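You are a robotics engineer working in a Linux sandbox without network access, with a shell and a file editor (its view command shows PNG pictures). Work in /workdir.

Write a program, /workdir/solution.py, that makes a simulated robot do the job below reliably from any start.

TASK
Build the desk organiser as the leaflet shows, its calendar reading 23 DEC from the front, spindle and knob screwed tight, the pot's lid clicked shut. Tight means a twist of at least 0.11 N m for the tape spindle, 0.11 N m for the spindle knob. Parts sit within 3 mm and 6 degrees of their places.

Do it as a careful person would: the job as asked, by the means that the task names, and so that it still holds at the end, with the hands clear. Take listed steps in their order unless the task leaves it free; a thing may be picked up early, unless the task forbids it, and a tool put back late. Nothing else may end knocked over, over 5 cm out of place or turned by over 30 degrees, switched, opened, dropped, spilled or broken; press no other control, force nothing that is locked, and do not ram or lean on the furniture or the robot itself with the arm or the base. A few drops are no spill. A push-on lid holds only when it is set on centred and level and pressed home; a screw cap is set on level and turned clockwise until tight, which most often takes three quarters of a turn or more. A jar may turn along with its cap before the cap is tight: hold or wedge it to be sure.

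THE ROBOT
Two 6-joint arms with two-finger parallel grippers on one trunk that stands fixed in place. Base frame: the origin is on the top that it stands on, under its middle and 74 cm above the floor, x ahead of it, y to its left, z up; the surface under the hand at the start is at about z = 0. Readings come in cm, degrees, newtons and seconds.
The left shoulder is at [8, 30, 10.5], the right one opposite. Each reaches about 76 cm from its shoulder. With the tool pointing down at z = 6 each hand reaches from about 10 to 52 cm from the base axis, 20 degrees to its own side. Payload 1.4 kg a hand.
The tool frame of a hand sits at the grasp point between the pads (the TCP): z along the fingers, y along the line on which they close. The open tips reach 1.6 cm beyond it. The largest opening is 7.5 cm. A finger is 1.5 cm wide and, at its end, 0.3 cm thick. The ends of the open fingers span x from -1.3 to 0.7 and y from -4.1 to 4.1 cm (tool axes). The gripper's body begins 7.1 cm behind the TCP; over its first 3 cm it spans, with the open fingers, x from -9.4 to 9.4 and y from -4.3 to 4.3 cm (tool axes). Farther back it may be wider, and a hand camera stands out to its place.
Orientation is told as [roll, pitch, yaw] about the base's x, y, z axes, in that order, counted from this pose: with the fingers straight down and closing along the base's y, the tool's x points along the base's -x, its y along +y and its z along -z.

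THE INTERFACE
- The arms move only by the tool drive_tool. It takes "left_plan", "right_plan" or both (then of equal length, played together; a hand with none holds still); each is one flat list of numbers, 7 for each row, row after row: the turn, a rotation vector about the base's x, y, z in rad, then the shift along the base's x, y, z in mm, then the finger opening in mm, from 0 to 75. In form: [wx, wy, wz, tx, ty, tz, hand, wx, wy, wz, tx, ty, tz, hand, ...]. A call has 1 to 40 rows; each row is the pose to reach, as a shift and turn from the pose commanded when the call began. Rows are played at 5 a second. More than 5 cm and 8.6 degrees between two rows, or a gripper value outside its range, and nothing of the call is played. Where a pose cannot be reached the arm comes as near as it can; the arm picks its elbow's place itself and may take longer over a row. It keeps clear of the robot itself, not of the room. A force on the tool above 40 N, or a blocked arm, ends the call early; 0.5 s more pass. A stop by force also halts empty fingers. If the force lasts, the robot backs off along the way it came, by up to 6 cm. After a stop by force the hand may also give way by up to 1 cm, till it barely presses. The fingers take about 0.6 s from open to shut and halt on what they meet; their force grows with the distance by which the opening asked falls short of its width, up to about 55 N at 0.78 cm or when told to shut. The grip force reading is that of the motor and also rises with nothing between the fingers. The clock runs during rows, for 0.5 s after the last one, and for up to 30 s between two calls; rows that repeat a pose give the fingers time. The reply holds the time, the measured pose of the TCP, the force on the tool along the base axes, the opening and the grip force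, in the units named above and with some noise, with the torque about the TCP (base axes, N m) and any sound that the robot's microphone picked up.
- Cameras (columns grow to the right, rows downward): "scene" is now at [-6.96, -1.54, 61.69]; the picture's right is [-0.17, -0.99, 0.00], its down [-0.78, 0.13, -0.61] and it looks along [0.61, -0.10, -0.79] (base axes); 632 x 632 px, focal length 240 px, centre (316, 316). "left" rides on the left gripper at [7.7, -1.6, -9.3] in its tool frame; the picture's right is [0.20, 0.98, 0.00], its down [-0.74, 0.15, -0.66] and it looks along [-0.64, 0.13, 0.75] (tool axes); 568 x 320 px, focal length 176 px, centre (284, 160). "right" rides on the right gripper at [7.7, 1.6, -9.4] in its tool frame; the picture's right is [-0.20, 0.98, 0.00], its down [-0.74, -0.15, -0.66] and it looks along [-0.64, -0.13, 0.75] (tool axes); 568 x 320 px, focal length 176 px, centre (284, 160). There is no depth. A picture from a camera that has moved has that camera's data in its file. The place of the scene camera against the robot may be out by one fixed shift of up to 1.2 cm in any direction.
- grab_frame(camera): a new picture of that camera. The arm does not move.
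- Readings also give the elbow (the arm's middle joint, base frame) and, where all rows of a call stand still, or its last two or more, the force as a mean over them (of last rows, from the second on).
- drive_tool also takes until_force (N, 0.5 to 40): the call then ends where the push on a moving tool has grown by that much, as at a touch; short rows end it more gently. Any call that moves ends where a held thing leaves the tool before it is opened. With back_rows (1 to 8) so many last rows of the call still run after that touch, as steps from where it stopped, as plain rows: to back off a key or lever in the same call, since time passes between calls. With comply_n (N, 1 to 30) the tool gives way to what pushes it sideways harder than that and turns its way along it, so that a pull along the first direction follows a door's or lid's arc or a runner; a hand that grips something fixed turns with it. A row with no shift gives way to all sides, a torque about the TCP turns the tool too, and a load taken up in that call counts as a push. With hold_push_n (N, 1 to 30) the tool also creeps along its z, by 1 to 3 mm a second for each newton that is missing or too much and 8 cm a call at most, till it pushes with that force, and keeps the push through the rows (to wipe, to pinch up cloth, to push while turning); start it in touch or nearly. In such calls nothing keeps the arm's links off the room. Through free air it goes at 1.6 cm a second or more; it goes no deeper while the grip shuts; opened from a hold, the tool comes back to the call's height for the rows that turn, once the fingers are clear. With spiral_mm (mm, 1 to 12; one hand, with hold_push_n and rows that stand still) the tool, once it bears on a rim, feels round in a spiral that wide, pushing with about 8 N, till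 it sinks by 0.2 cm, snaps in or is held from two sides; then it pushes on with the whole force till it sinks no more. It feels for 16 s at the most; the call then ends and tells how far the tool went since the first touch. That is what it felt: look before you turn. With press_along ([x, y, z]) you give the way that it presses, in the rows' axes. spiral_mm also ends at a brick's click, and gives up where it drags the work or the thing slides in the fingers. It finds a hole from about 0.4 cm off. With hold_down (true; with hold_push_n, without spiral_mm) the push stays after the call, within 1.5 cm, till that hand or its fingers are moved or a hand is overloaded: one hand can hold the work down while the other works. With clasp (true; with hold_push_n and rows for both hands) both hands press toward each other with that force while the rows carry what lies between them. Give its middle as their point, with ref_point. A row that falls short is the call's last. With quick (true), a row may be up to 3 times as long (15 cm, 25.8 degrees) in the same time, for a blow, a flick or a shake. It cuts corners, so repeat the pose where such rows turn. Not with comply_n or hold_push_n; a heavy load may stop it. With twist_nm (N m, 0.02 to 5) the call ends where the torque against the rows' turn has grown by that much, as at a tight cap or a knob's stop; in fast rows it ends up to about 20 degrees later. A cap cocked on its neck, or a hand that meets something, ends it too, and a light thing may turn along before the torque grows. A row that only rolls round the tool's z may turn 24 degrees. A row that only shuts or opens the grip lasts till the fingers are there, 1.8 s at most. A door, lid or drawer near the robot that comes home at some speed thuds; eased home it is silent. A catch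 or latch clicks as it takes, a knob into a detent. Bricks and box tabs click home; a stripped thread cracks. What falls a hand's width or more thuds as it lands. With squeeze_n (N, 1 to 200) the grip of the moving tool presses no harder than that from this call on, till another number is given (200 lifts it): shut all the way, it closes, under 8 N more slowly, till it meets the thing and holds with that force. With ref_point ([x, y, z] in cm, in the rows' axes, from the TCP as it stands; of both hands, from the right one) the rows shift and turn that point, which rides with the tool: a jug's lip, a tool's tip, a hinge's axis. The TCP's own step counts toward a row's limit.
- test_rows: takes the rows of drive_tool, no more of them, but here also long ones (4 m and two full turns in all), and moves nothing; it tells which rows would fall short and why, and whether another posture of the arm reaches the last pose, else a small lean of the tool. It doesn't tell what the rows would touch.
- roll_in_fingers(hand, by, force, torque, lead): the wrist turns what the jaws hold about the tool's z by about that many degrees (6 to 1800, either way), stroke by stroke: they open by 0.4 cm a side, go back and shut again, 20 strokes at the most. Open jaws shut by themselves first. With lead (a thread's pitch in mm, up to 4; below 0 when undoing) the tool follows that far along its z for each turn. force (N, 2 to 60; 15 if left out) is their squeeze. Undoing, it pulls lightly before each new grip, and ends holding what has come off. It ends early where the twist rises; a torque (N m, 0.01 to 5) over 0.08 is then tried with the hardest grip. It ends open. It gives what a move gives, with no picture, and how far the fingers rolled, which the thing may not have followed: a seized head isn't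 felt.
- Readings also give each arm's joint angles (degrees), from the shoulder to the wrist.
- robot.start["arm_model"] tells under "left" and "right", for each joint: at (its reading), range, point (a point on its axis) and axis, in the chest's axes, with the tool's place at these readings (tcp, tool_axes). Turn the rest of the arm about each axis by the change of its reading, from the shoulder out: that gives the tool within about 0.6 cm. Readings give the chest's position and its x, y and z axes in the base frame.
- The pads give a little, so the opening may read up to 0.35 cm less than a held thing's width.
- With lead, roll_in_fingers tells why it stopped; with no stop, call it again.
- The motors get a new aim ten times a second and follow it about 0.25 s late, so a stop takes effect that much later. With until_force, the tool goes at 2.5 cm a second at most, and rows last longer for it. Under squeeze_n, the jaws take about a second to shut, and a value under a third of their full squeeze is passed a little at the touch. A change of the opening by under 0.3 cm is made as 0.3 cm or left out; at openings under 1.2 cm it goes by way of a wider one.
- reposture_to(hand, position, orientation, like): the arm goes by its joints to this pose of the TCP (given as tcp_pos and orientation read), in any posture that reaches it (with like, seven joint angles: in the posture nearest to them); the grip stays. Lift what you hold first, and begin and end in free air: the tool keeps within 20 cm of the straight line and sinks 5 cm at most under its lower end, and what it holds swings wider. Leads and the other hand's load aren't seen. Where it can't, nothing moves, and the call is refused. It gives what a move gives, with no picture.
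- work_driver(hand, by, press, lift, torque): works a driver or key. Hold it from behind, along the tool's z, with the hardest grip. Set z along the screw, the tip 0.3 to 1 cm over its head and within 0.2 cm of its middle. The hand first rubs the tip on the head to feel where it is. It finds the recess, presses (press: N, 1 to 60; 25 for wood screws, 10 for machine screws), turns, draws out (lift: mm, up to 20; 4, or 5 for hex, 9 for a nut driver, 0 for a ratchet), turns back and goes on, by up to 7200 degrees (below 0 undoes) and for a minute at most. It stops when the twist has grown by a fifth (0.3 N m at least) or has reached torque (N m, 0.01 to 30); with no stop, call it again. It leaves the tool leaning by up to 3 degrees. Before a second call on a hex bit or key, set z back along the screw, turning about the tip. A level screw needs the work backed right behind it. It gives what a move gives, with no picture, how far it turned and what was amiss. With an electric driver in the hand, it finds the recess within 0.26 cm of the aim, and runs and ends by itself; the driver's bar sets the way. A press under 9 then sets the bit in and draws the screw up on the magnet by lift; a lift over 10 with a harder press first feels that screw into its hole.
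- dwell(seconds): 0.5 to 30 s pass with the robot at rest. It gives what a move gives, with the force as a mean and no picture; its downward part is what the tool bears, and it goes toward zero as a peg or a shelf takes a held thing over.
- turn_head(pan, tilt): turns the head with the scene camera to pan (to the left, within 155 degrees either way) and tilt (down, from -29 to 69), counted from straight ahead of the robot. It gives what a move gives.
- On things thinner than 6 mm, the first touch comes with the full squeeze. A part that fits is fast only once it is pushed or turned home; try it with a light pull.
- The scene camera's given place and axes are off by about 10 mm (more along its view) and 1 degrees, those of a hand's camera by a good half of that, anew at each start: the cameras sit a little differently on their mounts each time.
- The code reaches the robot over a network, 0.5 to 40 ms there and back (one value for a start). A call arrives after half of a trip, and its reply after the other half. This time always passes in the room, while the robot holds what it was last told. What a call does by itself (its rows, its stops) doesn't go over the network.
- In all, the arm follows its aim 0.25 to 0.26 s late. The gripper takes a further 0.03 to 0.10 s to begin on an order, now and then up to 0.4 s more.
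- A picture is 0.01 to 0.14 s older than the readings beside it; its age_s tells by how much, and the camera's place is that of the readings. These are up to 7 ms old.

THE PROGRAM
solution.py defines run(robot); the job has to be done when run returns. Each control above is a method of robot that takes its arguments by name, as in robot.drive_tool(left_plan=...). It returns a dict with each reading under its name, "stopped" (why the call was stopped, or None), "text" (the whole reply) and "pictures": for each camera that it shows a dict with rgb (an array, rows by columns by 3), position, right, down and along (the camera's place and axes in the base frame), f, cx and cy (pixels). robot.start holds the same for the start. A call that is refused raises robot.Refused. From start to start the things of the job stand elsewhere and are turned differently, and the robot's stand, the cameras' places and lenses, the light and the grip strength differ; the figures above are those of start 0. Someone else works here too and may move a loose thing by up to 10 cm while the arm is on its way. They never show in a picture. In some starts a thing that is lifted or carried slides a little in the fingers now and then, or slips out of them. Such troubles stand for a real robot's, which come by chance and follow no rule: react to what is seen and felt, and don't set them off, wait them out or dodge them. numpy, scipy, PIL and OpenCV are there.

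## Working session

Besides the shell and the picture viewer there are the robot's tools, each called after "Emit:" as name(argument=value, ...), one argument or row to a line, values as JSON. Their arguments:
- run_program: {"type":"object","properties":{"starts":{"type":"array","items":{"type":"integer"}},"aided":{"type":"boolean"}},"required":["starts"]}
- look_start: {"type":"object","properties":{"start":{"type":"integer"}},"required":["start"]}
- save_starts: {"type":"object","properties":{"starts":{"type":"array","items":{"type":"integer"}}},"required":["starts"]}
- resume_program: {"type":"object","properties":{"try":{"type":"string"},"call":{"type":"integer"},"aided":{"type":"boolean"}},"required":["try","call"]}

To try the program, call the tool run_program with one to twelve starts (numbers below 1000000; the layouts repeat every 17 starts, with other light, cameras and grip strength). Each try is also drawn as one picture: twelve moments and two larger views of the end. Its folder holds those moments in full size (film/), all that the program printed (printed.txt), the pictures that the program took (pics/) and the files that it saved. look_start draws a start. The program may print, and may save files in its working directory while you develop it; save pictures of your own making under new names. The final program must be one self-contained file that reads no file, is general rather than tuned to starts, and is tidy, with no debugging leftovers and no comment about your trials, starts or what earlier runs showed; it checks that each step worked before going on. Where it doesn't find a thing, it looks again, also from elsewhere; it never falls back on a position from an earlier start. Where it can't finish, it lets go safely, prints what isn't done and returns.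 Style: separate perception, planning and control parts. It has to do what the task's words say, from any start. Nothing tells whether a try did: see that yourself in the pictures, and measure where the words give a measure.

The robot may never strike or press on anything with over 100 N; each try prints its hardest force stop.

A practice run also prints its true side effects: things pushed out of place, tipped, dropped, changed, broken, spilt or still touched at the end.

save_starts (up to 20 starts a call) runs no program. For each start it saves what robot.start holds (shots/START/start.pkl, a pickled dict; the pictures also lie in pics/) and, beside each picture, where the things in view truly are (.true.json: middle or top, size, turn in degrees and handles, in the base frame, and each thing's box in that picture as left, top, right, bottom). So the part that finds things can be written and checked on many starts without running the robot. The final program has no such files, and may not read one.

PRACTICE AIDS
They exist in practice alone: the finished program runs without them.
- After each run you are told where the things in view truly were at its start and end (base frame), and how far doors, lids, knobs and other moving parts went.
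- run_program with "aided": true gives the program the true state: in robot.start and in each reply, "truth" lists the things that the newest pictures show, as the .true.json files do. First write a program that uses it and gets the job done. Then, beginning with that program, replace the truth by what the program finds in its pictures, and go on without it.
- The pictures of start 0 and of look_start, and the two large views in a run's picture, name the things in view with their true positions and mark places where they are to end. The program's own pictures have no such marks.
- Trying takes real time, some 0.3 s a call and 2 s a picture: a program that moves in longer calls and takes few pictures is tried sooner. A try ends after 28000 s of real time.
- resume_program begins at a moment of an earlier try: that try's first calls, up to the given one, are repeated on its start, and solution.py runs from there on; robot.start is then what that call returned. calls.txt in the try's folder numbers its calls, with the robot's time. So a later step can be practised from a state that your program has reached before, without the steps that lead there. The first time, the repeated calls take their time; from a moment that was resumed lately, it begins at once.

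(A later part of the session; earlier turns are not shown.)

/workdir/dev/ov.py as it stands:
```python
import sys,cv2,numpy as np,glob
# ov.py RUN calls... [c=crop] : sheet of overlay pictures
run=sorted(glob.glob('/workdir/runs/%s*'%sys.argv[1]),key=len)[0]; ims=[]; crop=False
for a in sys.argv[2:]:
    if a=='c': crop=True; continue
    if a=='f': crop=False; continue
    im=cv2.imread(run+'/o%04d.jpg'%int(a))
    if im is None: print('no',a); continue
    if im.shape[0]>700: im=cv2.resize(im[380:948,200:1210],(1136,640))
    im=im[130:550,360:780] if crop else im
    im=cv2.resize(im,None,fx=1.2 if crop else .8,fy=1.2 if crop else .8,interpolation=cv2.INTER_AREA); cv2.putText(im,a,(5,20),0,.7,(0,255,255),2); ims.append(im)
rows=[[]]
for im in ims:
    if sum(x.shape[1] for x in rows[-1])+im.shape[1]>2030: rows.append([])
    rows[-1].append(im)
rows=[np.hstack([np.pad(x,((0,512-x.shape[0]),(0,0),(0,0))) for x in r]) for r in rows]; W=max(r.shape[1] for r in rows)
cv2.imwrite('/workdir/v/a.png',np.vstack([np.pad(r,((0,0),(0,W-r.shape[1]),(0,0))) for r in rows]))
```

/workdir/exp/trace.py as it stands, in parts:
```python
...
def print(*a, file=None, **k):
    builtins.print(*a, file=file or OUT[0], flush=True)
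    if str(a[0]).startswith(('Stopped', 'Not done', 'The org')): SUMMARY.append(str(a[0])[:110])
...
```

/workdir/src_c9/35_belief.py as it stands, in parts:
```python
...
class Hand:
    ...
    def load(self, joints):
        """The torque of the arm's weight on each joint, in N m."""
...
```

```bash
cd /workdir; cat src/40_world.py
```

```text
# ---------------------------------------------------------------------------
# Perception: finding the things and keeping track of them
# ---------------------------------------------------------------------------

SIDES = ("left", "right")
WORK_AREA = ((8, 58), (-72, 46))
LINKS = [prism(circle(5.0, sides=8), -4, length + 4) for length in (10.7, 26.4, 25.2, 7.4)]
POST = prism(circle(6.5, sides=8), 0, 70)
# A part is in its seat when it is this near to it.
SEAT_PLAY = 0.25


def tool_reading(reply, side):
    turn = Rotation.from_euler("xyz", reply[f"{side}_orientation"], degrees=True).as_matrix()
    return pose(reply[f"{side}_tcp_pos"], turn @ TOOL_DOWN)


def camera_reading(picture):
    left, _, right = np.linalg.svd(np.c_[picture["right"], picture["down"], picture["along"]])
    return pose(picture["position"], left @ right)


def grid_points(xs, ys, step):
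    return np.mgrid[xs[0]:xs[1]:step, ys[0]:ys[1]:step].reshape(2, -1).T


def seat_pose(world, part):
    seat, carrier = world.base.pose @ part.kind.seat, world.things[part.kind.carrier]
    if carrier is not world.base:
        seat = shifted(seat, (carrier.pose - seat_pose(world, carrier))[:3, 3] * [1, 1, 0])
    return seat


def seat_error(world, part):
    """The shift and the angle by which a part is off its seat."""
    local = inverse(seat_pose(world, part)) @ part.pose
    turns = Rotation.from_matrix((local @ part.kind.spins)[:, :3, :3]).magnitude()
    return local[:3, 3], angle_between(local[:3, 2], Z) if part.kind.round else turns.min()


def capped(world, part):
    """Whether a part is done and has its lid on it or just over it, whose edges would be taken for its rim."""
    return part.done and any(norm(seat_error(world, lid)[0]) < 2 for lid in world.known() if lid.kind.carrier == part.name)


def openness(rim, inside, upward):
    """1 for a vessel's mouth, whose inside is much darker than its rim, and -1 for its bottom.
    A bottom that faces sideways is in the shade, and somewhat dark as well."""
    return np.clip((np.log(rim).mean() - np.log(inside).mean() - 0.45 + 0.3 * upward) / 0.25, -1, 1)


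class Thing(Frame):
    """A piece of the kit in the world. It has a pose only while it is known."""

    def __init__(self, belief, kind):
        super().__init__(belief, np.eye(4), np.zeros((6, 6)))
        self.kind, self.name, self.shape = kind, kind.name, kind.shape
        self.fixture = kind.seat is None
        self.placed = self.sure = self.strayed = self.seated = self.fastened = False
        self.held_width, self.origin = 0.0, None
        self.last_seen, self.searched = None, 0.0
        self.misses, self.seen, self.failures = 0, -1, []
        self.turn, self.votes = 0, np.zeros(len(kind.turns))

    @property
    def known(self):
        return self.placed and (not self.seated or self.parent.known)

    @property
    def holder(self):
        return self.parent if isinstance(self.parent, Hand) else None

    @property
    def done(self):
        return self.seated and self.sure and (self.fastened or not self.kind.fastening)

    def found(self, place, covariance, parent):
        self.restart(place, covariance, parent)
        self.placed, self.sure, self.seated, self.misses = True, False, False, 0
        self.turn, self.votes = 0, -0.2 * np.array([turn[2, 2] < 0.5 for turn in self.kind.turns])

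    def detach(self):
        self.attach(None)
        self.sure = self.seated = False

    def lose(self):
        self.detach()
        self.placed = False

    def unsettle(self):
        """The thing may have been disturbed."""
        self.detach()
        self.loosen(doubt(0.2, 0.2, 3, 0 if self.kind.round else 3))
        self.votes = np.maximum(self.votes, self.votes.max() - 1.5)

    def dropped(self):
        self.lose()
        self.strayed, self.last_seen = True, self.pose[:3, 3]

    def doubted(self):
        """Several looks have not settled the matter: any attitude may be the true one."""
        self.strayed = True
        if self.known and not self.sure:
            self.lose()

    def play(self, grasp, slide, across, cant, swing):
        """The covariance of the part between the pads, from spreads in cm and degrees."""
        slopes = adjoint(grasp) * [slide, across, slide, cant * DEG, swing * DEG, cant * DEG]
        slopes[5] *= not self.kind.round
        return slopes @ slopes.T

    def placed_solids(self):
        place = self.pose
        return [(solid, place) for solid in self.shape.solids]

    @property
    def legible(self):
        """Whether it is settled which way round the thing lies."""
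        return len(self.votes) == 1 or np.diff(np.sort(self.votes))[-1] > 0.6

    def face_samples(self):
        """Each telling face's normal and points on it: rings on a vessel's end, a grid on a block."""
        half = self.shape.size / 2
        for normal, right, up in FACES.values():
            if not self.kind.round:
                width, height = abs(right) @ half - 0.1, abs(up) @ half - 0.1
                yield normal, normal * half + grid_points((-width, width), (-height, height), 0.15) @ [right, up]
            elif normal @ Z:
                yield normal, normal * half + np.vstack([circle(half[0] - inset) for inset in (0.12, 0.9, 1.4, 1.9)]) @ [right, up]

    def read_faces(self, view, place, blockers):
        """Lets each face in view vote on which way round the thing lies."""
        kind = self.kind
        first = place @ pose(rotation=kind.turns[self.turn].T)
        for normal, local in self.face_samples():
            points = apply(first, local)
            sharpness = -unit(points.mean(0)) @ first[:3, :3] @ normal * view.focal / points[:, 2].mean()
            if sharpness < 2 or not view.shows(points).all():
                continue
            clear = ~hidden(points, blockers)
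            if clear.mean() < 0.8:
                continue
            seen = view.sample(view.balanced, view.project(points[None]))[0] + 0.05
            if kind.round:
                rings = seen.max(1).reshape(4, -1)
                mouth = openness(rings[0], rings[1:], abs(self.pose[2, 2]))
                votes = [0.75 * mouth * (normal @ turn)[2] for turn in kind.turns]
            else:
                grey = seen[clear].min(1) / seen[clear].min(1).mean()
                votes = [self.likeness(grey, local[clear] @ turn, normal @ turn) for turn in kind.turns]
            self.votes += min(1, (sharpness / 4.5) ** 2) * np.array(votes)
        best = int(self.votes.argmax())
        if best != self.turn:
            change = kind.turns[self.turn].T @ kind.turns[best]
            slopes = self.belief.blank()
            slopes[:, self.at] = np.kron(np.eye(2), change.T)
            self.belief.redefine(self.at, slopes)
            self.local, self.turn = self.local @ pose(rotation=change), best

    def likeness(self, seen, local, normal):
        name, (_, right, up) = max(FACES.items(), key=lambda face: face[1][0] @ normal)
        if name not in self.kind.prints:
            return 0.8 * math.exp(-(seen.std() / 0.2) ** 2)
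        at = 39.5 + np.array([-local @ up, local @ right]) / PRINT_GRAIN
        expected = ndimage.map_coordinates(self.kind.prints[name], at, order=1)
        trend, both = np.c_[local @ up, local @ right, np.ones(len(local))], np.c_[seen, expected]
        seen, expected = (both - trend @ np.linalg.lstsq(trend, both)[0]).T
        return -math.log(1.02 - max(0.0, seen @ expected / (norm(expected) * norm(seen) + 1e-9)) ** 2)


class World:
    """What is known of the hands, the cameras and the things on the table."""

    def __init__(self, start):
        self.belief = Belief()
        self.hands, self.mounts, self.cameras, self.whites = {}, {}, {}, {}
        for side in SIDES:
            reading = tool_reading(start, side)
            self.hands[side] = Hand(self.belief, Chain(start["arm_model"][side]["point"][0]), reading)
            self.mounts[side] = inverse(reading) @ camera_reading(start["pictures"][side])
            self.cameras[side] = Frame(self.belief, self.mounts[side], doubt(0.6, 0.6, 0.5, 0.5), self.hands[side])
        self.cameras["scene"] = Frame(self.belief, camera_reading(start["pictures"]["scene"]), doubt(1.0, 1.4, 1, 1))
        self.things = {kind.name: Thing(self.belief, kind) for kind in FIXTURES + PARTS}
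        self.base = self.things["base"]
        self.ground = np.insert(grid_points(*WORK_AREA, 3.0), 2, 2.5, axis=1)
        self.looks = 0

    def read(self, reply, moved, commands):
        for side, hand in self.hands.items():
            hand.follow(tool_reading(reply, side), commands if side == moved else ())
            hand.opening = reply[f"{side}_opening"]

    def grasped(self, part, hand, grasp):
        """The pads have centred the part between them, and it now moves with the hand."""
        part.origin = part.pose
        grasp = nudged(grasp, difference(part.pose @ grasp, hand.pose) * [1, 0, 1, 0, 1, 0])
        part.restart(inverse(grasp), part.play(grasp, 0.08, 0.03, 0.7, 1.5), hand)
        part.seated, part.fastened, part.held_width = False, False, hand.opening

    def load_of(self, hand):
        return next((thing for thing in self.things.values() if thing.parent is hand), None)

    def lodge(self, part):
        """The part is in its seat, which holds it in place; a screw can be anywhere along its thread."""
        kind, seat = part.kind, seat_pose(self, part)
        local = inverse(seat) @ part.pose
        yaw = yaw_of(local) - (0 if kind.round else wrap(yaw_of(local), 2 * math.pi / len(kind.spins)))
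        place = seat @ pose(local[2, 3] * (kind.proud > 0) * Z, rot_z(yaw))
        covariance = doubt(0.1 if kind.threaded else 0.04, 0.06, 0.5, 0 if kind.round else 0.7)
        part.restart(inverse(self.base.pose) @ place, covariance, self.base)
        part.seated = True

    def review(self, part):
        """Notes whether the part sits in its seat."""
        if not part.holder:
            shift, angle = seat_error(self, part)
            part.fastened &= shift[2] < SEAT_PLAY
            if max(norm(shift[:2]), shift[2] - part.kind.proud) > SEAT_PLAY or angle > 5 * DEG:
                if part.seated:
                    part.unsettle()
            elif not part.seated:
                self.lodge(part)

    def known(self):
        return [thing for thing in self.things.values() if thing.known]

    def missing(self):
        return [thing for thing in self.things.values() if not thing.placed]

    def arm_solids(self, side):
        hand = self.hands[side]
        links = [(link, pose(start, rot_between(Z, end - start)))
                 for link, start, end in zip(LINKS, hand.points, hand.points[1:])]
        return links + [(solid, hand.pose @ place) for solid, place in gripper_solids(hand.opening)]

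    def floor(self, points):
        """The height of the table or board under each of some points."""
        heights = np.zeros(len(points))
        for thing in self.known():
            if thing.fixture and thing.name != "leaflet":
                local = apply(inverse(thing.pose), np.c_[points[:, :2], heights * 0])
                for solid in thing.shape.solids:
                    inside = (abs(local - solid.centre) < np.ptp(solid.corners, axis=0) / 2)[:, :2].all(1)
                    heights[inside] = np.maximum(heights[inside], solid.corners[:, 2].max())
        return heights

    def at_rest(self, thing, place):
        """The pose, covariance and parent to begin with for a thing that may be at a place.
        A slot of the rack holds it closely; across a board's edge it may lean."""
        if thing.fixture:
            return place, doubt(1.2, 0.01, 0.5 if thing.name == "leaflet" else 0.02, 4, place), None
        for slot in thing.kind.slots:
            if norm(difference(self.things["rack"].pose @ slot, place)) < 0.3:
                return slot, doubt(0.04, 0.02, 0.3, 0.4), self.things["rack"]
        corners = apply(place, thing.shape.corners)
        around = corners + 0.8 * unit((corners - place[:3, 3]) * [1, 1, 0])
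        floors = self.floor(np.vstack([around, place[:3, 3]]))
        flat = abs(floors - corners[:, 2].min()).max() < 0.15
        covariance = doubt(0.6, 0.06 if flat else 0.4, 1.0 if flat else 9.0, 9, place)
        if thing.kind.round:
            covariance[5], covariance[:, 5] = 0, 0
        return place, covariance, None

    def hidden_share(self, side, tool, target, opening, without=None):
        """How much of the place round a point the hand's camera would not see from a tool pose."""
        back = inverse(tool @ self.cameras[side].local)
        solids = [(solid, tool @ place) for solid, place in gripper_solids(opening)]
        for thing in self.known():
            if thing is not without and not thing.fixture and norm((thing.pose[:3, 3] - target)[:2]) > 2:
                solids += thing.placed_solids()
        points = apply(back, target + np.c_[circle(1.8, sides=8), np.zeros(8)])
        return hidden(points, [(solid, back @ place, 0.0) for solid, place in solids]).mean()

    # Tracking

    def see(self, camera, picture, things=None):
        """Takes in what one picture shows of some things, or of all."""
        view = View(camera, picture, self.whites.get(camera))
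        self.whites[camera] = view.white
        self.looks += 1
        if camera in SIDES:
            hand = self.hands[camera]
            hand.follow(camera_reading(picture) @ inverse(self.mounts[camera]))
            if hand.opening > 3.5 and hand.finger_fits < 8 and not self.load_of(hand):
                fit = self.fit(view, hand, finger_shape(hand.opening), [])
                if fit.quality > 0.8:
                    self.accept(view, hand, fit, 0.04, 0.1)
                    hand.finger_fits += 1
        for thing in sorted(things or self.known(), key=lambda t: (t is not self.base, not t.fixture, -t.seen)):
            if thing.known and not capped(self, thing):
                self.track(view, thing)
        return view

    def blockers(self, view, thing):
        back = inverse(self.cameras[view.camera].pose)
        rows = [(solid, back @ place, 0.15) for side in SIDES for solid, place in self.arm_solids(side)]
        for other in self.known():
            if other is not thing:
                margin = -0.1 if other.fixture or other.seated else 0.05
                rows += [(solid, back @ place, margin) for solid, place in other.placed_solids()]
        return rows

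    def fit(self, view, frame, shape, blockers, extra=0.0):
        camera = self.cameras[view.camera]
        expected, slopes = relation(camera, frame)
        covariance = self.belief.spread(slopes) + extra + doubt(0.02, 0.02, 0.05, 0.05)
        return Fit(view, shape, expected, covariance, camera.pose[2, :3], blockers)

    def accept(self, view, frame, fit, shift_error, turn_error):
        """Takes in a fit, allowing for errors that its edges share."""
        _, slopes = relation(self.cameras[view.camera], frame)
        trust = np.linalg.inv(np.eye(6) + fit.information @ doubt(shift_error, shift_error, turn_error, turn_error))
        self.belief.absorb(slopes, trust @ fit.information, trust @ fit.wish)

    def confirm(self, view, thing, fit, blockers):
        error = norm(fit.place[:3, 3]) * (0.0006 if thing is self.base else 0.0012)
        error *= 4 if thing.name == "leaflet" else 1
        self.accept(view, thing, fit, error, error / thing.shape.radius / DEG * 1.5)
        thing.seen, thing.misses = self.looks, 0
        thing.sure |= view.camera in SIDES and fit.quality > 0.8 and fit.share > 0.45 and fit.length > 70
        if thing.sure:
            thing.last_seen, thing.searched = thing.pose[:3, 3], 0.0
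        if len(thing.kind.turns) > 1 and not (thing.seated or thing.holder):
            thing.read_faces(view, fit.place, blockers)

    def track(self, view, thing):
        """Follows a thing that should be in view; one that is plainly not there is lost."""
        place = inverse(self.cameras[view.camera].pose) @ thing.pose
        if not view.shows(apply(place, thing.shape.edges[::8, :3])).any():
            return
        blockers = self.blockers(view, thing)
        fit = self.fit(view, thing, thing.shape, blockers)
        if fit.length < 40:
            return
        if thing.holder and fit.quality < 0.85 and self.notice_slide(view, thing, fit, blockers):
            return
        if fit.quality > 0.72:
            self.confirm(view, thing, fit, blockers)
        elif (fit.share > 0.3 or thing is self.base and fit.length > 300) and (not thing.seated or self.base.seen == self.looks):
            self.retrieve(view, thing, fit, blockers)

    def notice_slide(self, view, part, plain, blockers):
        """Tries whether a held part has slid down between the pads, a little or far."""
        slides = [doubt(0.15, drop, 0, 0, part.pose) + part.play(inverse(part.local), 0, 0, 0.5, 4) for drop in (0.7, 1.8)]
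        fits = [(self.fit(view, part, part.shape, blockers, slide), slide) for slide in slides]
        fit, slide = max(fits, key=lambda row: row[0].quality)
        slid = fit.quality > max(0.72, plain.quality + 0.15) and part.pose[2, :3] @ (fit.step - plain.step)[:3] < -0.35
        if slid:
            part.loosen(slide)
            self.confirm(view, part, fit, blockers)
        return slid

    def retrieve(self, view, thing, failed, blockers):
        """Tries whether a thing has only shifted a little. A part that is done is not readily doubted."""
        if thing.done and (thing.kind.threaded or failed.quality > 0.6):
            return
        if thing.fixture:
            shift = doubt(0.6, 0.05, 0.1, 2, thing.pose)
        else:
            shift = doubt(0.5, 0.4, 7, 0 if thing.kind.round else 8)
        fit = self.fit(view, thing, thing.shape, blockers, shift)
        sunk = thing.seated and not thing.kind.proud and seat_error(self, thing)[0][2] + fit.step[2] < -0.12
        plain_view = failed.share > 0.5 or thing is self.base and failed.length > 300
        if fit.quality > max(0.8, failed.quality + 0.15) and fit.share > 0.3 and not sunk:
            thing.loosen(shift)
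            self.confirm(view, thing, fit, blockers)
        elif max(fit.quality, failed.quality) < 0.55 and plain_view and not (thing.holder or thing.fastened):
            thing.misses += 2 if failed.length > 120 else 1
            if thing.misses >= (4 if thing.fixture or thing.seated else 2):
                thing.lose()

    # Searching

    def search(self, view):
        """Looks in one picture for the things that are missing, the large ones first."""
        for thing in sorted(self.missing(), key=lambda t: (not t.fixture, t.name == "leaflet", -t.shape.radius)):
            if thing.fixture or all(other.known for other in self.things.values() if other.fixture):
                self.find(view, thing)
        points = apply(inverse(self.cameras[view.camera].pose), self.ground)
        clear = view.shows(points, 12)
        clear[clear] = ~hidden(points[clear], self.blockers(view, None))
        for thing in self.missing():
            thing.searched += clear * (view.focal / np.linalg.norm(points, axis=1) / 5) ** 2

    def likely_place(self, thing):
        """Where a missing thing was last seen, else the board on which it comes."""
        if thing.last_seen is not None:
            return thing.last_seen
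        board = self.things[thing.kind.board]
        return board.pose[:3, 3] if board.known and not thing.fixture else self.ground.mean(0)

    def cover(self, view, thing):
        """The pixels that something known already explains."""
        back = inverse(self.cameras[view.camera].pose)
        solids = self.arm_solids("left") + self.arm_solids("right")
        for other in self.known():
            if thing.fixture or not other.fixture or other.name == "leaflet":
                solids += other.placed_solids()
        mask = np.zeros(view.rgb.shape[:2], np.uint8)
        for solid, place in solids:
            corners = apply(back @ place, solid.corners)
            if (corners[:, 2] > 1).mean() > 0.6:
                cv2.fillConvexPoly(mask, view.hull(corners), 1, shift=4)
        return mask > 0

    def guesses(self, thing):
        """The places to try for a thing, in groups. Each row of a group is a rotation with its positions."""
        kind = thing.kind
        if thing.fixture:
            half = {"tray": (-72, -10), "rack": (5, 46)}.get(thing.name, (-35, 20))
            spots = grid_points((38, 62) if thing.name == "leaflet" else (15, 48), half, 1.5)
            yaws = np.arange(-90, 90, 6) if thing is self.base else np.arange(-30, 31, 6)
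            return [[(rot_z(yaw * DEG), np.c_[spots, np.zeros(len(spots))]) for yaw in yaws]]
        spots = grid_points(*WORK_AREA, 0.4 if kind.key_colour == "metal" else 0.8)
        floors = self.floor(spots)

        def resting(rests):
            return [(rot_z(yaw * DEG) @ rest, np.c_[spots, floors - (thing.shape.corners @ rest[2]).min()]) for rest in rests
                    for yaw in ([0] if kind.round and rest is UPRIGHT else range(0, kind.period, 15))]

        homes = [self.things["rack"].pose @ slot for slot in kind.slots]
        if thing.last_seen is not None:
            homes.append(seat_pose(self, thing))
        return [resting(kind.rests) + [(home[:3, :3], home[None, :3, 3]) for home in homes], resting(kind.falls * thing.strayed)]

    def candidates(self, view, kind, guesses, covered):
        """The few guesses at which a thing's colour best fills its outline."""
        back = inverse(self.cameras[view.camera].pose)
        signs = (view.match(kind.key_colour) * ~covered).astype(np.float32)
        middle = kind.key_corners.mean(0)
        inner = middle + (kind.key_corners[np.linspace(0, len(kind.key_corners) - 1, 8).astype(int)] - middle) * 0.7
        outer = middle + (inner - middle) * 2.2
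        rough = []
        for rotation, places in guesses:
            places = places[view.shows(apply(back, places + rotation @ middle))]
            for chunk in np.array_split(places, len(places) // 30000 + 1) if len(places) else ():
                inside, outside = (view.sample(signs, view.project(apply(back, chunk[:, None] + points @ rotation.T)))
                                   for points in (inner, outer))
                scores = inside.mean(1) - (SURROUND[kind.key_colour] - 0.1) * outside.mean(1)
                rough += [(scores[i], pose(chunk[i], rotation)) for i in np.argsort(-scores)[:60] if scores[i] > 0.15]
        rough = [place for _, place in sorted(rough, key=lambda row: -row[0])[:400]]
        fills = [view.fill(kind.key_colour, apply(back @ place, kind.key_corners), covered) for place in rough]
        chosen = []
        for index in np.argsort(fills)[::-1]:
            if fills[index] < 0.25 or len(chosen) == 6:
                break
            gaps = [difference(rough[index], other) for other in chosen]
            near = [gap for gap in gaps if norm(gap[:3]) < 5]
            if len(near) < 3 and all(norm(gap[:3]) > 2 or norm(gap[3:]) > 0.5 for gap in near):
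                chosen.append(rough[index])
        return chosen

    def variants(self, thing, place):
        """Other poses with much the same outline: the base turned about, or a part that leans on a board's edge."""
        if thing is self.base:
            return [place @ pose(rotation=rot_z(math.pi))]
        corners = thing.shape.corners @ place[:3, :3].T
        floors = self.floor(place[:3, 3] + corners)
        if thing.fixture or np.ptp(floors) < 0.3:
            return []
        uphill = unit((floors - floors.mean()) @ corners * [1, 1, 0])
        tilt = rot(np.cross(uphill, Z) * math.asin(min(np.ptp(floors) / np.ptp(corners @ uphill) / 0.75, 0.7)))
        return [pose((*place[:2, 3], floors.min() - (corners @ tilt[2]).min()), tilt @ place[:3, :3])]

    def find(self, view, thing):
        """Fits a missing thing at each likely pose, and takes the best fit if it is convincing."""
        covered = self.cover(view, thing)
        places = [place for group in self.guesses(thing) for place in self.candidates(view, thing.kind, group, covered)]
        needed, best = 0.85 if thing is self.base else 0.7, None
        for place in places + [other for place in places for other in self.variants(thing, place)]:
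            estimate = self.at_rest(thing, place)
            thing.found(*estimate)
            blockers = self.blockers(view, thing)
            fit = self.fit(view, thing, thing.shape, blockers)
            thing.placed = False
            fill = view.fill(thing.kind.key_colour, apply(fit.place, thing.kind.key_corners), covered)
            merit = fit.quality + 0.5 * fill
            if fit.quality > needed and fit.share > 0.4 and fill > 0.3 and (best is None or merit > best[0]):
                best = merit, estimate, fit, blockers
        if best:
            thing.found(*best[1])
            if thing.parent is None:
                # The first guess came from this picture too, and must not count as a second measurement.
                thing.loosen(doubt(6, 0, 0, 0, thing.pose))
            self.confirm(view, thing, *best[2:])
```

Emit:
run_program(
  starts=[120,123,137],
)

```text
start 120: the program ran to its end; ended at 1220 s after 503 calls; force stops 0; side effects: none; picture: runs/030_start120/film.png
truly, at the start (base frame, cm): organiser base middle [27.5, -17.0, 1.5], turned -90.0 degrees; letter divider middle [34.3, 32.0, 2.9], turned -90.0 degrees; letter divider middle [23.1, 32.0, 3.7], turned -90.0 degrees; letter divider middle [39.9, 32.0, 4.4], turned -90.0 degrees; letter divider middle [28.7, 32.0, 5.2], turned -90.0 degrees; pencil cup middle [49.7, -57.4, 2.4], turned 86.0 degrees; pencil cup middle [21.2, -59.7, 4.6], turned 95.0 degrees; pencil cup middle [39.3, -34.9, 3.6], turned -65.0 degrees; date cube middle [43.1, 8.7, 1.8], turned 159.0 degrees; date cube middle [31.0, 19.0, 3.4], turned 0.0 degrees; month bar middle [23.5, 19.0, 3.1], turned -90.0 degrees; clip pot middle [31.5, -39.2, 2.4], turned 90.0 degrees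; tape roll middle [43.4, -64.8, 0.8], turned 67.0 degrees; tape roll middle [23.7, -40.5, 1.6], turned 90.0 degrees; tape roll middle [40.1, -48.4, 1.6], turned 90.0 degrees; clip pot lid middle [31.5, -45.4, 2.1], turned 90.0 degrees
truly, at the end (base frame, cm): organiser base middle [27.0, -17.8, 1.5], turned -91.0 degrees; letter divider middle [22.5, -7.1, 3.3], turned 89.0 degrees; letter divider middle [25.7, -7.2, 4.1], turned 89.0 degrees; letter divider middle [28.9, -7.3, 4.8], turned 89.0 degrees; letter divider middle [32.0, -7.4, 5.6], turned 89.0 degrees; pencil cup middle [30.9, -16.3, 5.9], turned 164.0 degrees; pencil cup middle [30.8, -22.5, 5.2], turned 14.0 degrees; pencil cup middle [30.6, -28.7, 4.4], turned 152.0 degrees; date cube middle [25.3, -14.9, 3.3], turned -91.0 degrees; date cube middle [25.2, -18.9, 3.3], turned -91.0 degrees; month bar middle [21.6, -16.9, 2.2], turned -91.0 degrees; clip pot middle [23.3, -24.3, 3.0], turned -128.0 degrees; tape roll middle [23.2, -30.2, 2.8], turned 114.0 degrees; tape roll middle [23.1, -30.2, 4.3], turned 178.0 degrees; tape roll middle [23.1, -30.2, 5.8], turned 8.0 degrees; clip pot lid middle [23.3, -24.3, 5.3], turned 177.0 degrees
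calls 503 t 1219 rubs 5; 90 something has moved; 275 white divider has slid in fingers; 431 teal cup has slid in fingers; The organiser is built.

start 123: the program ran to its end; ended at 1170 s after 493 calls; force stops 0; side effects: none; picture: runs/030_start123/film.png
truly, at the start (base frame, cm): organiser base middle [29.3, -18.0, 1.5], turned -88.0 degrees; letter divider middle [32.0, 33.2, 2.9], turned -85.0 degrees; letter divider middle [20.8, 32.3, 3.7], turned -85.0 degrees; letter divider middle [37.6, 33.7, 4.4], turned -85.0 degrees; letter divider middle [26.4, 32.8, 5.2], turned -85.0 degrees; pencil cup middle [22.2, -55.3, 5.3], turned -133.0 degrees; pencil cup middle [41.8, -48.2, 4.6], turned 97.0 degrees; pencil cup middle [40.5, -39.1, 3.8], turned 79.0 degrees; date cube middle [45.4, 14.3, 1.8], turned 82.0 degrees; date cube middle [29.7, 20.0, 3.4], turned 5.0 degrees; month bar middle [22.2, 19.4, 3.1], turned -85.0 degrees; clip pot middle [31.5, -39.2, 2.4], turned 90.0 degrees; tape roll middle [36.6, -65.7, 0.8], turned -26.0 degrees; tape roll middle [20.7, -45.0, 1.6], turned 103.0 degrees; tape roll middle [25.2, -65.2, 0.8], turned -152.0 degrees; clip pot lid middle [31.5, -45.4, 2.1], turned 90.0 degrees
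truly, at the end (base frame, cm): organiser base middle [29.2, -18.4, 1.5], turned -88.0 degrees; letter divider middle [24.1, -8.0, 3.3], turned 92.0 degrees; letter divider middle [27.3, -7.9, 4.1], turned 92.0 degrees; letter divider middle [30.5, -7.9, 4.8], turned 92.0 degrees; letter divider middle [33.7, -7.8, 5.6], turned 91.0 degrees; pencil cup middle [33.0, -16.8, 5.9], turned -113.0 degrees; pencil cup middle [33.1, -23.0, 5.2], turned 168.0 degrees; pencil cup middle [33.3, -29.2, 4.4], turned -91.0 degrees; date cube middle [27.4, -15.6, 3.3], turned -88.0 degrees; date cube middle [27.4, -19.6, 3.3], turned -89.0 degrees; month bar middle [23.7, -17.7, 2.2], turned -88.0 degrees; clip pot middle [25.7, -25.1, 3.0], turned -110.0 degrees; tape roll middle [25.9, -31.0, 2.8], turned -35.0 degrees; tape roll middle [25.9, -31.0, 4.3], turned 93.0 degrees; tape roll middle [26.0, -31.0, 5.8], turned -2.0 degrees; clip pot lid middle [25.7, -25.1, 5.3], turned 160.0 degrees
calls 493 t 1170 rubs 3; 82 something has moved; The organiser is built.

start 137: the program ran to its end; ended at 1266 s after 550 calls; force stops 0; side effects: none; picture: runs/030_start137/film.png
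truly, at the start (base frame, cm): organiser base middle [27.5, -17.0, 1.5], turned -90.0 degrees; letter divider middle [34.3, 32.0, 2.9], turned -90.0 degrees; letter divider middle [23.1, 32.0, 3.7], turned -90.0 degrees; letter divider middle [39.9, 32.0, 4.4], turned -90.0 degrees; letter divider middle [28.7, 32.0, 5.2], turned -90.0 degrees; pencil cup middle [49.7, -57.4, 2.4], turned 86.0 degrees; pencil cup middle [21.2, -59.7, 4.6], turned 95.0 degrees; pencil cup middle [39.3, -34.9, 3.6], turned -65.0 degrees; date cube middle [43.1, 8.7, 1.8], turned 159.0 degrees; date cube middle [31.0, 19.0, 3.4], turned 0.0 degrees; month bar middle [23.5, 19.0, 3.1], turned -90.0 degrees; clip pot middle [31.5, -39.2, 2.4], turned 90.0 degrees; tape roll middle [43.4, -64.8, 0.8], turned 67.0 degrees; tape roll middle [23.7, -40.5, 1.6], turned 90.0 degrees; tape roll middle [40.1, -48.4, 1.6], turned 90.0 degrees; clip pot lid middle [31.5, -45.4, 2.1], turned 90.0 degrees
truly, at the end (base frame, cm): organiser base middle [26.8, -18.0, 1.5], turned -92.0 degrees; letter divider middle [22.4, -7.3, 3.3], turned 88.0 degrees; letter divider middle [25.6, -7.5, 4.1], turned 88.0 degrees; letter divider middle [28.8, -7.6, 4.8], turned 88.0 degrees; letter divider middle [32.0, -7.8, 5.6], turned 88.0 degrees; pencil cup middle [30.7, -16.7, 5.9], turned 163.0 degrees; pencil cup middle [30.4, -22.9, 5.2], turned -167.0 degrees; pencil cup middle [30.2, -29.1, 4.4], turned 151.0 degrees; date cube middle [25.2, -15.1, 3.3], turned -92.0 degrees; date cube middle [24.9, -19.2, 3.3], turned -92.0 degrees; month bar middle [21.4, -17.1, 2.2], turned -92.0 degrees; clip pot middle [22.9, -24.5, 3.0], turned -125.0 degrees; tape roll middle [22.7, -30.5, 2.8], turned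 135.0 degrees; tape roll middle [22.7, -30.5, 4.3], turned 167.0 degrees; tape roll middle [22.7, -30.5, 5.8], turned 7.0 degrees; clip pot lid middle [22.9, -24.5, 5.3], turned 176.0 degrees
calls 550 t 1266 rubs 4; 296 white divider has slid in fingers; 450 teal cup slipped out; The organiser is built.
```

```bash
cd /workdir; grep -n "MOVE\|SETBACK" runs/030_start137/log.txt | tail -8 | cut -c1-200; awk '/MOVE call 44/{f=1} f{print; n++} n>40{exit}' runs/030_start137/log.txt | cut -c1-220
```

```text
461:MOVE call 392 cpu 43 pot right [ 32.1 -39.3   3.9] lean4 yaw-80 -> [ 23.6 -24.8   4.2] lean0 yaw68 seat
486:MOVE call 414 cpu 45 lid right [ 32.1 -45.8   3.7] lean1 yaw-60 -> [ 23.7 -24.8   6.9] lean0 yaw28 seat
508:MOVE call 430 cpu 47 teal cup right [ 51.5 -57.8   2.9] lean25 yaw-4 -> [ 13.9 -46.7   3. ] lean23 yaw15 spot
524:MOVE call 444 cpu 48 teal cup right [ 14.4 -46.2   2.8] lean37 yaw16 -> [ 31.3 -17.5   7.4] lean52 yaw88 seat
533:  SETBACK the teal cup slipped out
563:MOVE call 478 cpu 52 teal cup right [ 14.4 -46.    2.8] lean39 yaw16 -> [ 31.4 -17.5   7.4] lean52 yaw88 seat
586:MOVE call 495 cpu 54 orange cup right [ 21.8 -60.1   5.6] lean0 yaw-160 -> [ 31.1 -23.2   6.2] lean0 yaw-62 seat
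611:MOVE call 515 cpu 57 yellow cup right [ 40.1 -35.5   3.6] lean11 yaw90 -> [ 30.8 -29.3   4.6] lean7 yaw-52 seat
MOVE call 444 cpu 48 teal cup right [ 14.4 -46.2   2.8] lean37 yaw16 -> [ 31.3 -17.5   7.4] lean52 yaw88 seat
  look 446 right 
  pick teal cup seen True [-0.02  0.05 -0.05] [0.09 0.   0.02]
  settle [-0.32 -0.06 -0.07] [-0.17  0.47 -0.4 ]
  settle [ 0.05 -0.11  0.07] [0.12 0.3  0.06]
  settle [ 0.08 -0.07 -0.05] [-0.13  0.19 -0.17]
  gripped 4.69 4.8
  grasped None
   > 450 drive_tool {} t 1060.1 F [1.2, -1.7, 2.4] grip 2.55 0.6 STOP ['stopped in row 6 (right hand): the held thing left the tool; the commanded pose is now the measured one']
  SETBACK the teal cup slipped out
  view teal cup [ 17.  -48.    2.5] right
  LAG 451 [-0.2  -0.36 -0.39] [-0.06  1.48  0.03] margin 24.8
  look 452 right teal cup?:illegible
  view teal cup [ 12.83 -46.44   2.35] right
  look 454 right teal cup:illegible
  view teal cup [ 12.83 -46.44   2.35] right
  look 456 right teal cup:illegible
  view teal cup [ 12.83 -46.44   2.35] right
  look 458 right teal cup:illegible
  view teal cup [ 12.87 -46.44   2.33] right
  look 460 right teal cup:illegible
  view teal cup [ 12.86 -46.44   2.32] right
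  look 462 right teal cup:illegible
  view teal cup [ 12.89 -46.43   2.31] right
  look 464 right teal cup:illegible
  view teal cup [ 12.89 -46.43   2.31] right
  look 466 right teal cup:illegible
  view teal cup [ 12.89 -46.43   2.31] right
  look 468 right teal cup:illegible
  view teal cup [ 12.89 -46.44   2.31] right
  look 470 right teal cup:illegible
  view teal cup [ 12.89 -46.43   2.31] right
  look 472 right teal cup:illegible
  view teal cup [ 12.9  -46.43   2.31] right
  look 474 right teal cup:illegible
  view teal cup [ 12.9  -46.42   2.3 ] right
  look 476 right teal cup:illegible
  view teal cup [ 12.89 -46.43   2.3 ] right
  look 478 right 
MOVE call 478 cpu 52 teal cup right [ 14.4 -46.    2.8] lean39 yaw16 -> [ 31.4 -17.5   7.4] lean52 yaw88 seat
  look 480 right 
```

View /workdir/runs/030_start137/film.png

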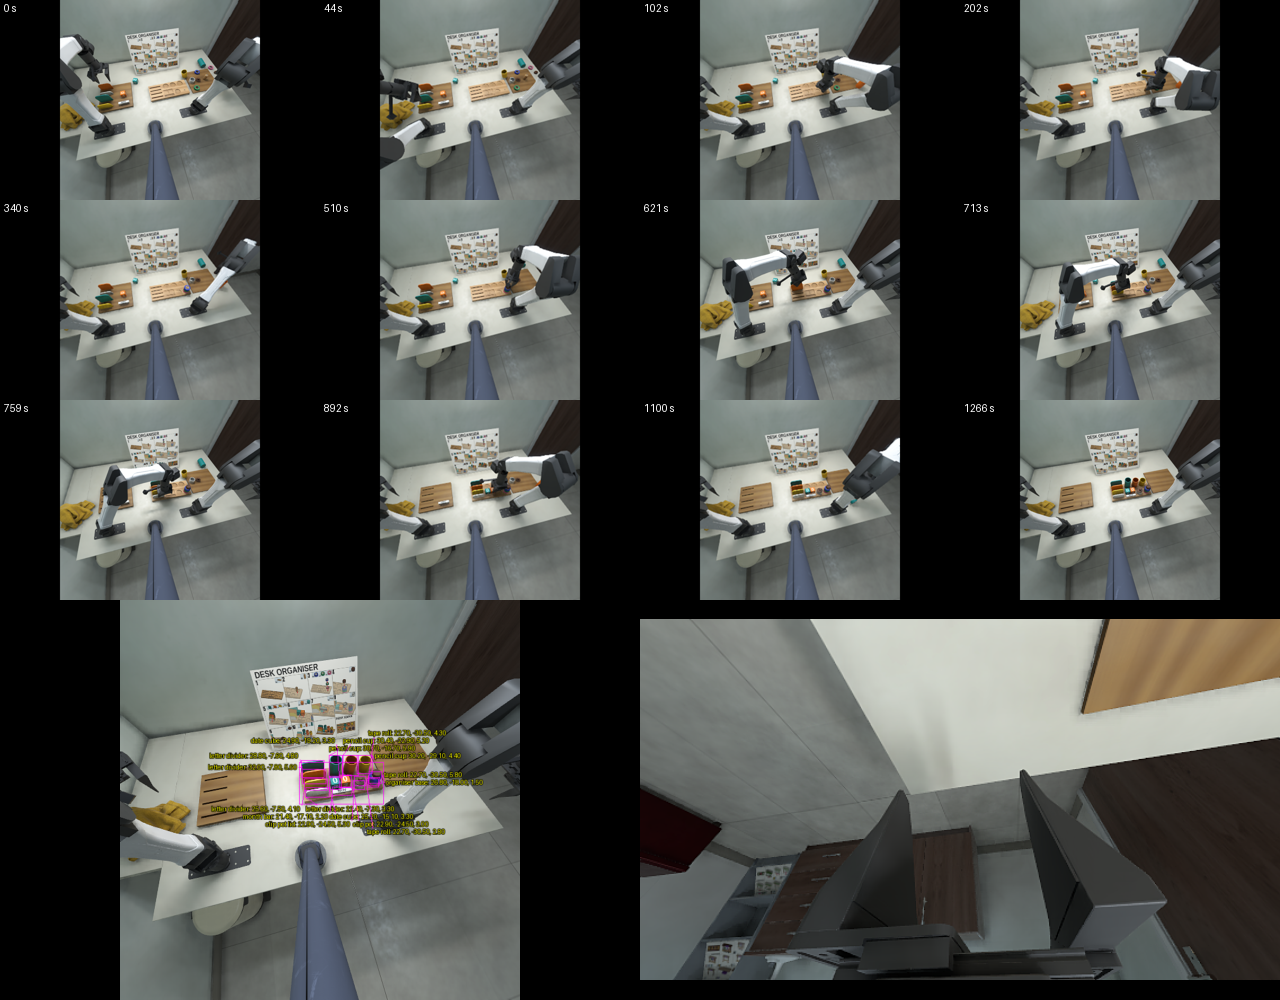

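```bash
cd /workdir/dev; export OMP_NUM_THREADS=1; cat > v1.py <<'E'
import pickle,sys,glob,numpy as np
np.set_printoptions(precision=2,suppress=True)
run=sys.argv[1]
for n in range(int(sys.argv[3]),int(sys.argv[4])):
    f=glob.glob(f'../runs/{run}/pre{n:04d}.pkl')
    if f:
        S=pickle.load(open(f[0],'rb'))
        for m in S['members']:
            if m.get('name')==sys.argv[2]: print(n,m['votes'],m['turn'],m['local'][:3,2],m['local'][:3,3])
E
python3 v1.py 030_start137 "teal cup" 440 482; cd ..; python3 dev/ov.py 030_start137 f 452 454 456 458 460 462 476 478
```

```text
440 [ 9.1 -9.3] 0 [-0.92  0.    0.38] [ 1.02 -0.    0.01]
444 [ 9.1 -9.3] 0 [0.97 0.26 0.  ] [ 13.07 -47.     2.37]
446 [ 9.1 -9.3] 0 [0.96 0.27 0.01] [ 12.9  -46.6    2.28]
452 [ 9.1 -9.3] 0 [ 0.96  0.28 -0.03] [ 12.35 -46.59   5.6 ]
454 [-0.  -0.2] 0 [-0.96 -0.27  0.01] [ 12.83 -46.44   2.35]
456 [-0.  -0.2] 0 [-0.96 -0.27  0.02] [ 12.83 -46.44   2.35]
458 [-0.24  0.04] 1 [ 0.96  0.27 -0.02] [ 12.83 -46.44   2.35]
460 [-0.24  0.04] 1 [ 0.96  0.27 -0.02] [ 12.87 -46.44   2.33]
462 [-0.24  0.04] 1 [ 0.96  0.27 -0.02] [ 12.86 -46.44   2.32]
464 [-0.24  0.04] 1 [ 0.96  0.27 -0.02] [ 12.89 -46.43   2.31]
466 [-0.04 -0.16] 0 [-0.96 -0.27  0.02] [ 12.89 -46.43   2.31]
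468 [-0.28  0.08] 1 [ 0.96  0.27 -0.02] [ 12.89 -46.43   2.31]
470 [-0.28  0.08] 1 [ 0.96  0.27 -0.02] [ 12.89 -46.44   2.31]
472 [-0.19 -0.01] 1 [ 0.96  0.27 -0.02] [ 12.89 -46.43   2.31]
474 [-0.19 -0.01] 1 [ 0.96  0.27 -0.02] [ 12.9  -46.43   2.31]
476 [-0.19 -0.01] 1 [ 0.96  0.27 -0.02] [ 12.9  -46.42   2.3 ]
478 [-0.19 -0.01] 1 [ 0.96  0.27 -0.02] [ 12.89 -46.43   2.3 ]
480 [-0.43  0.23] 1 [ 0.96  0.27 -0.02] [ 12.89 -46.43   2.3 ]
```

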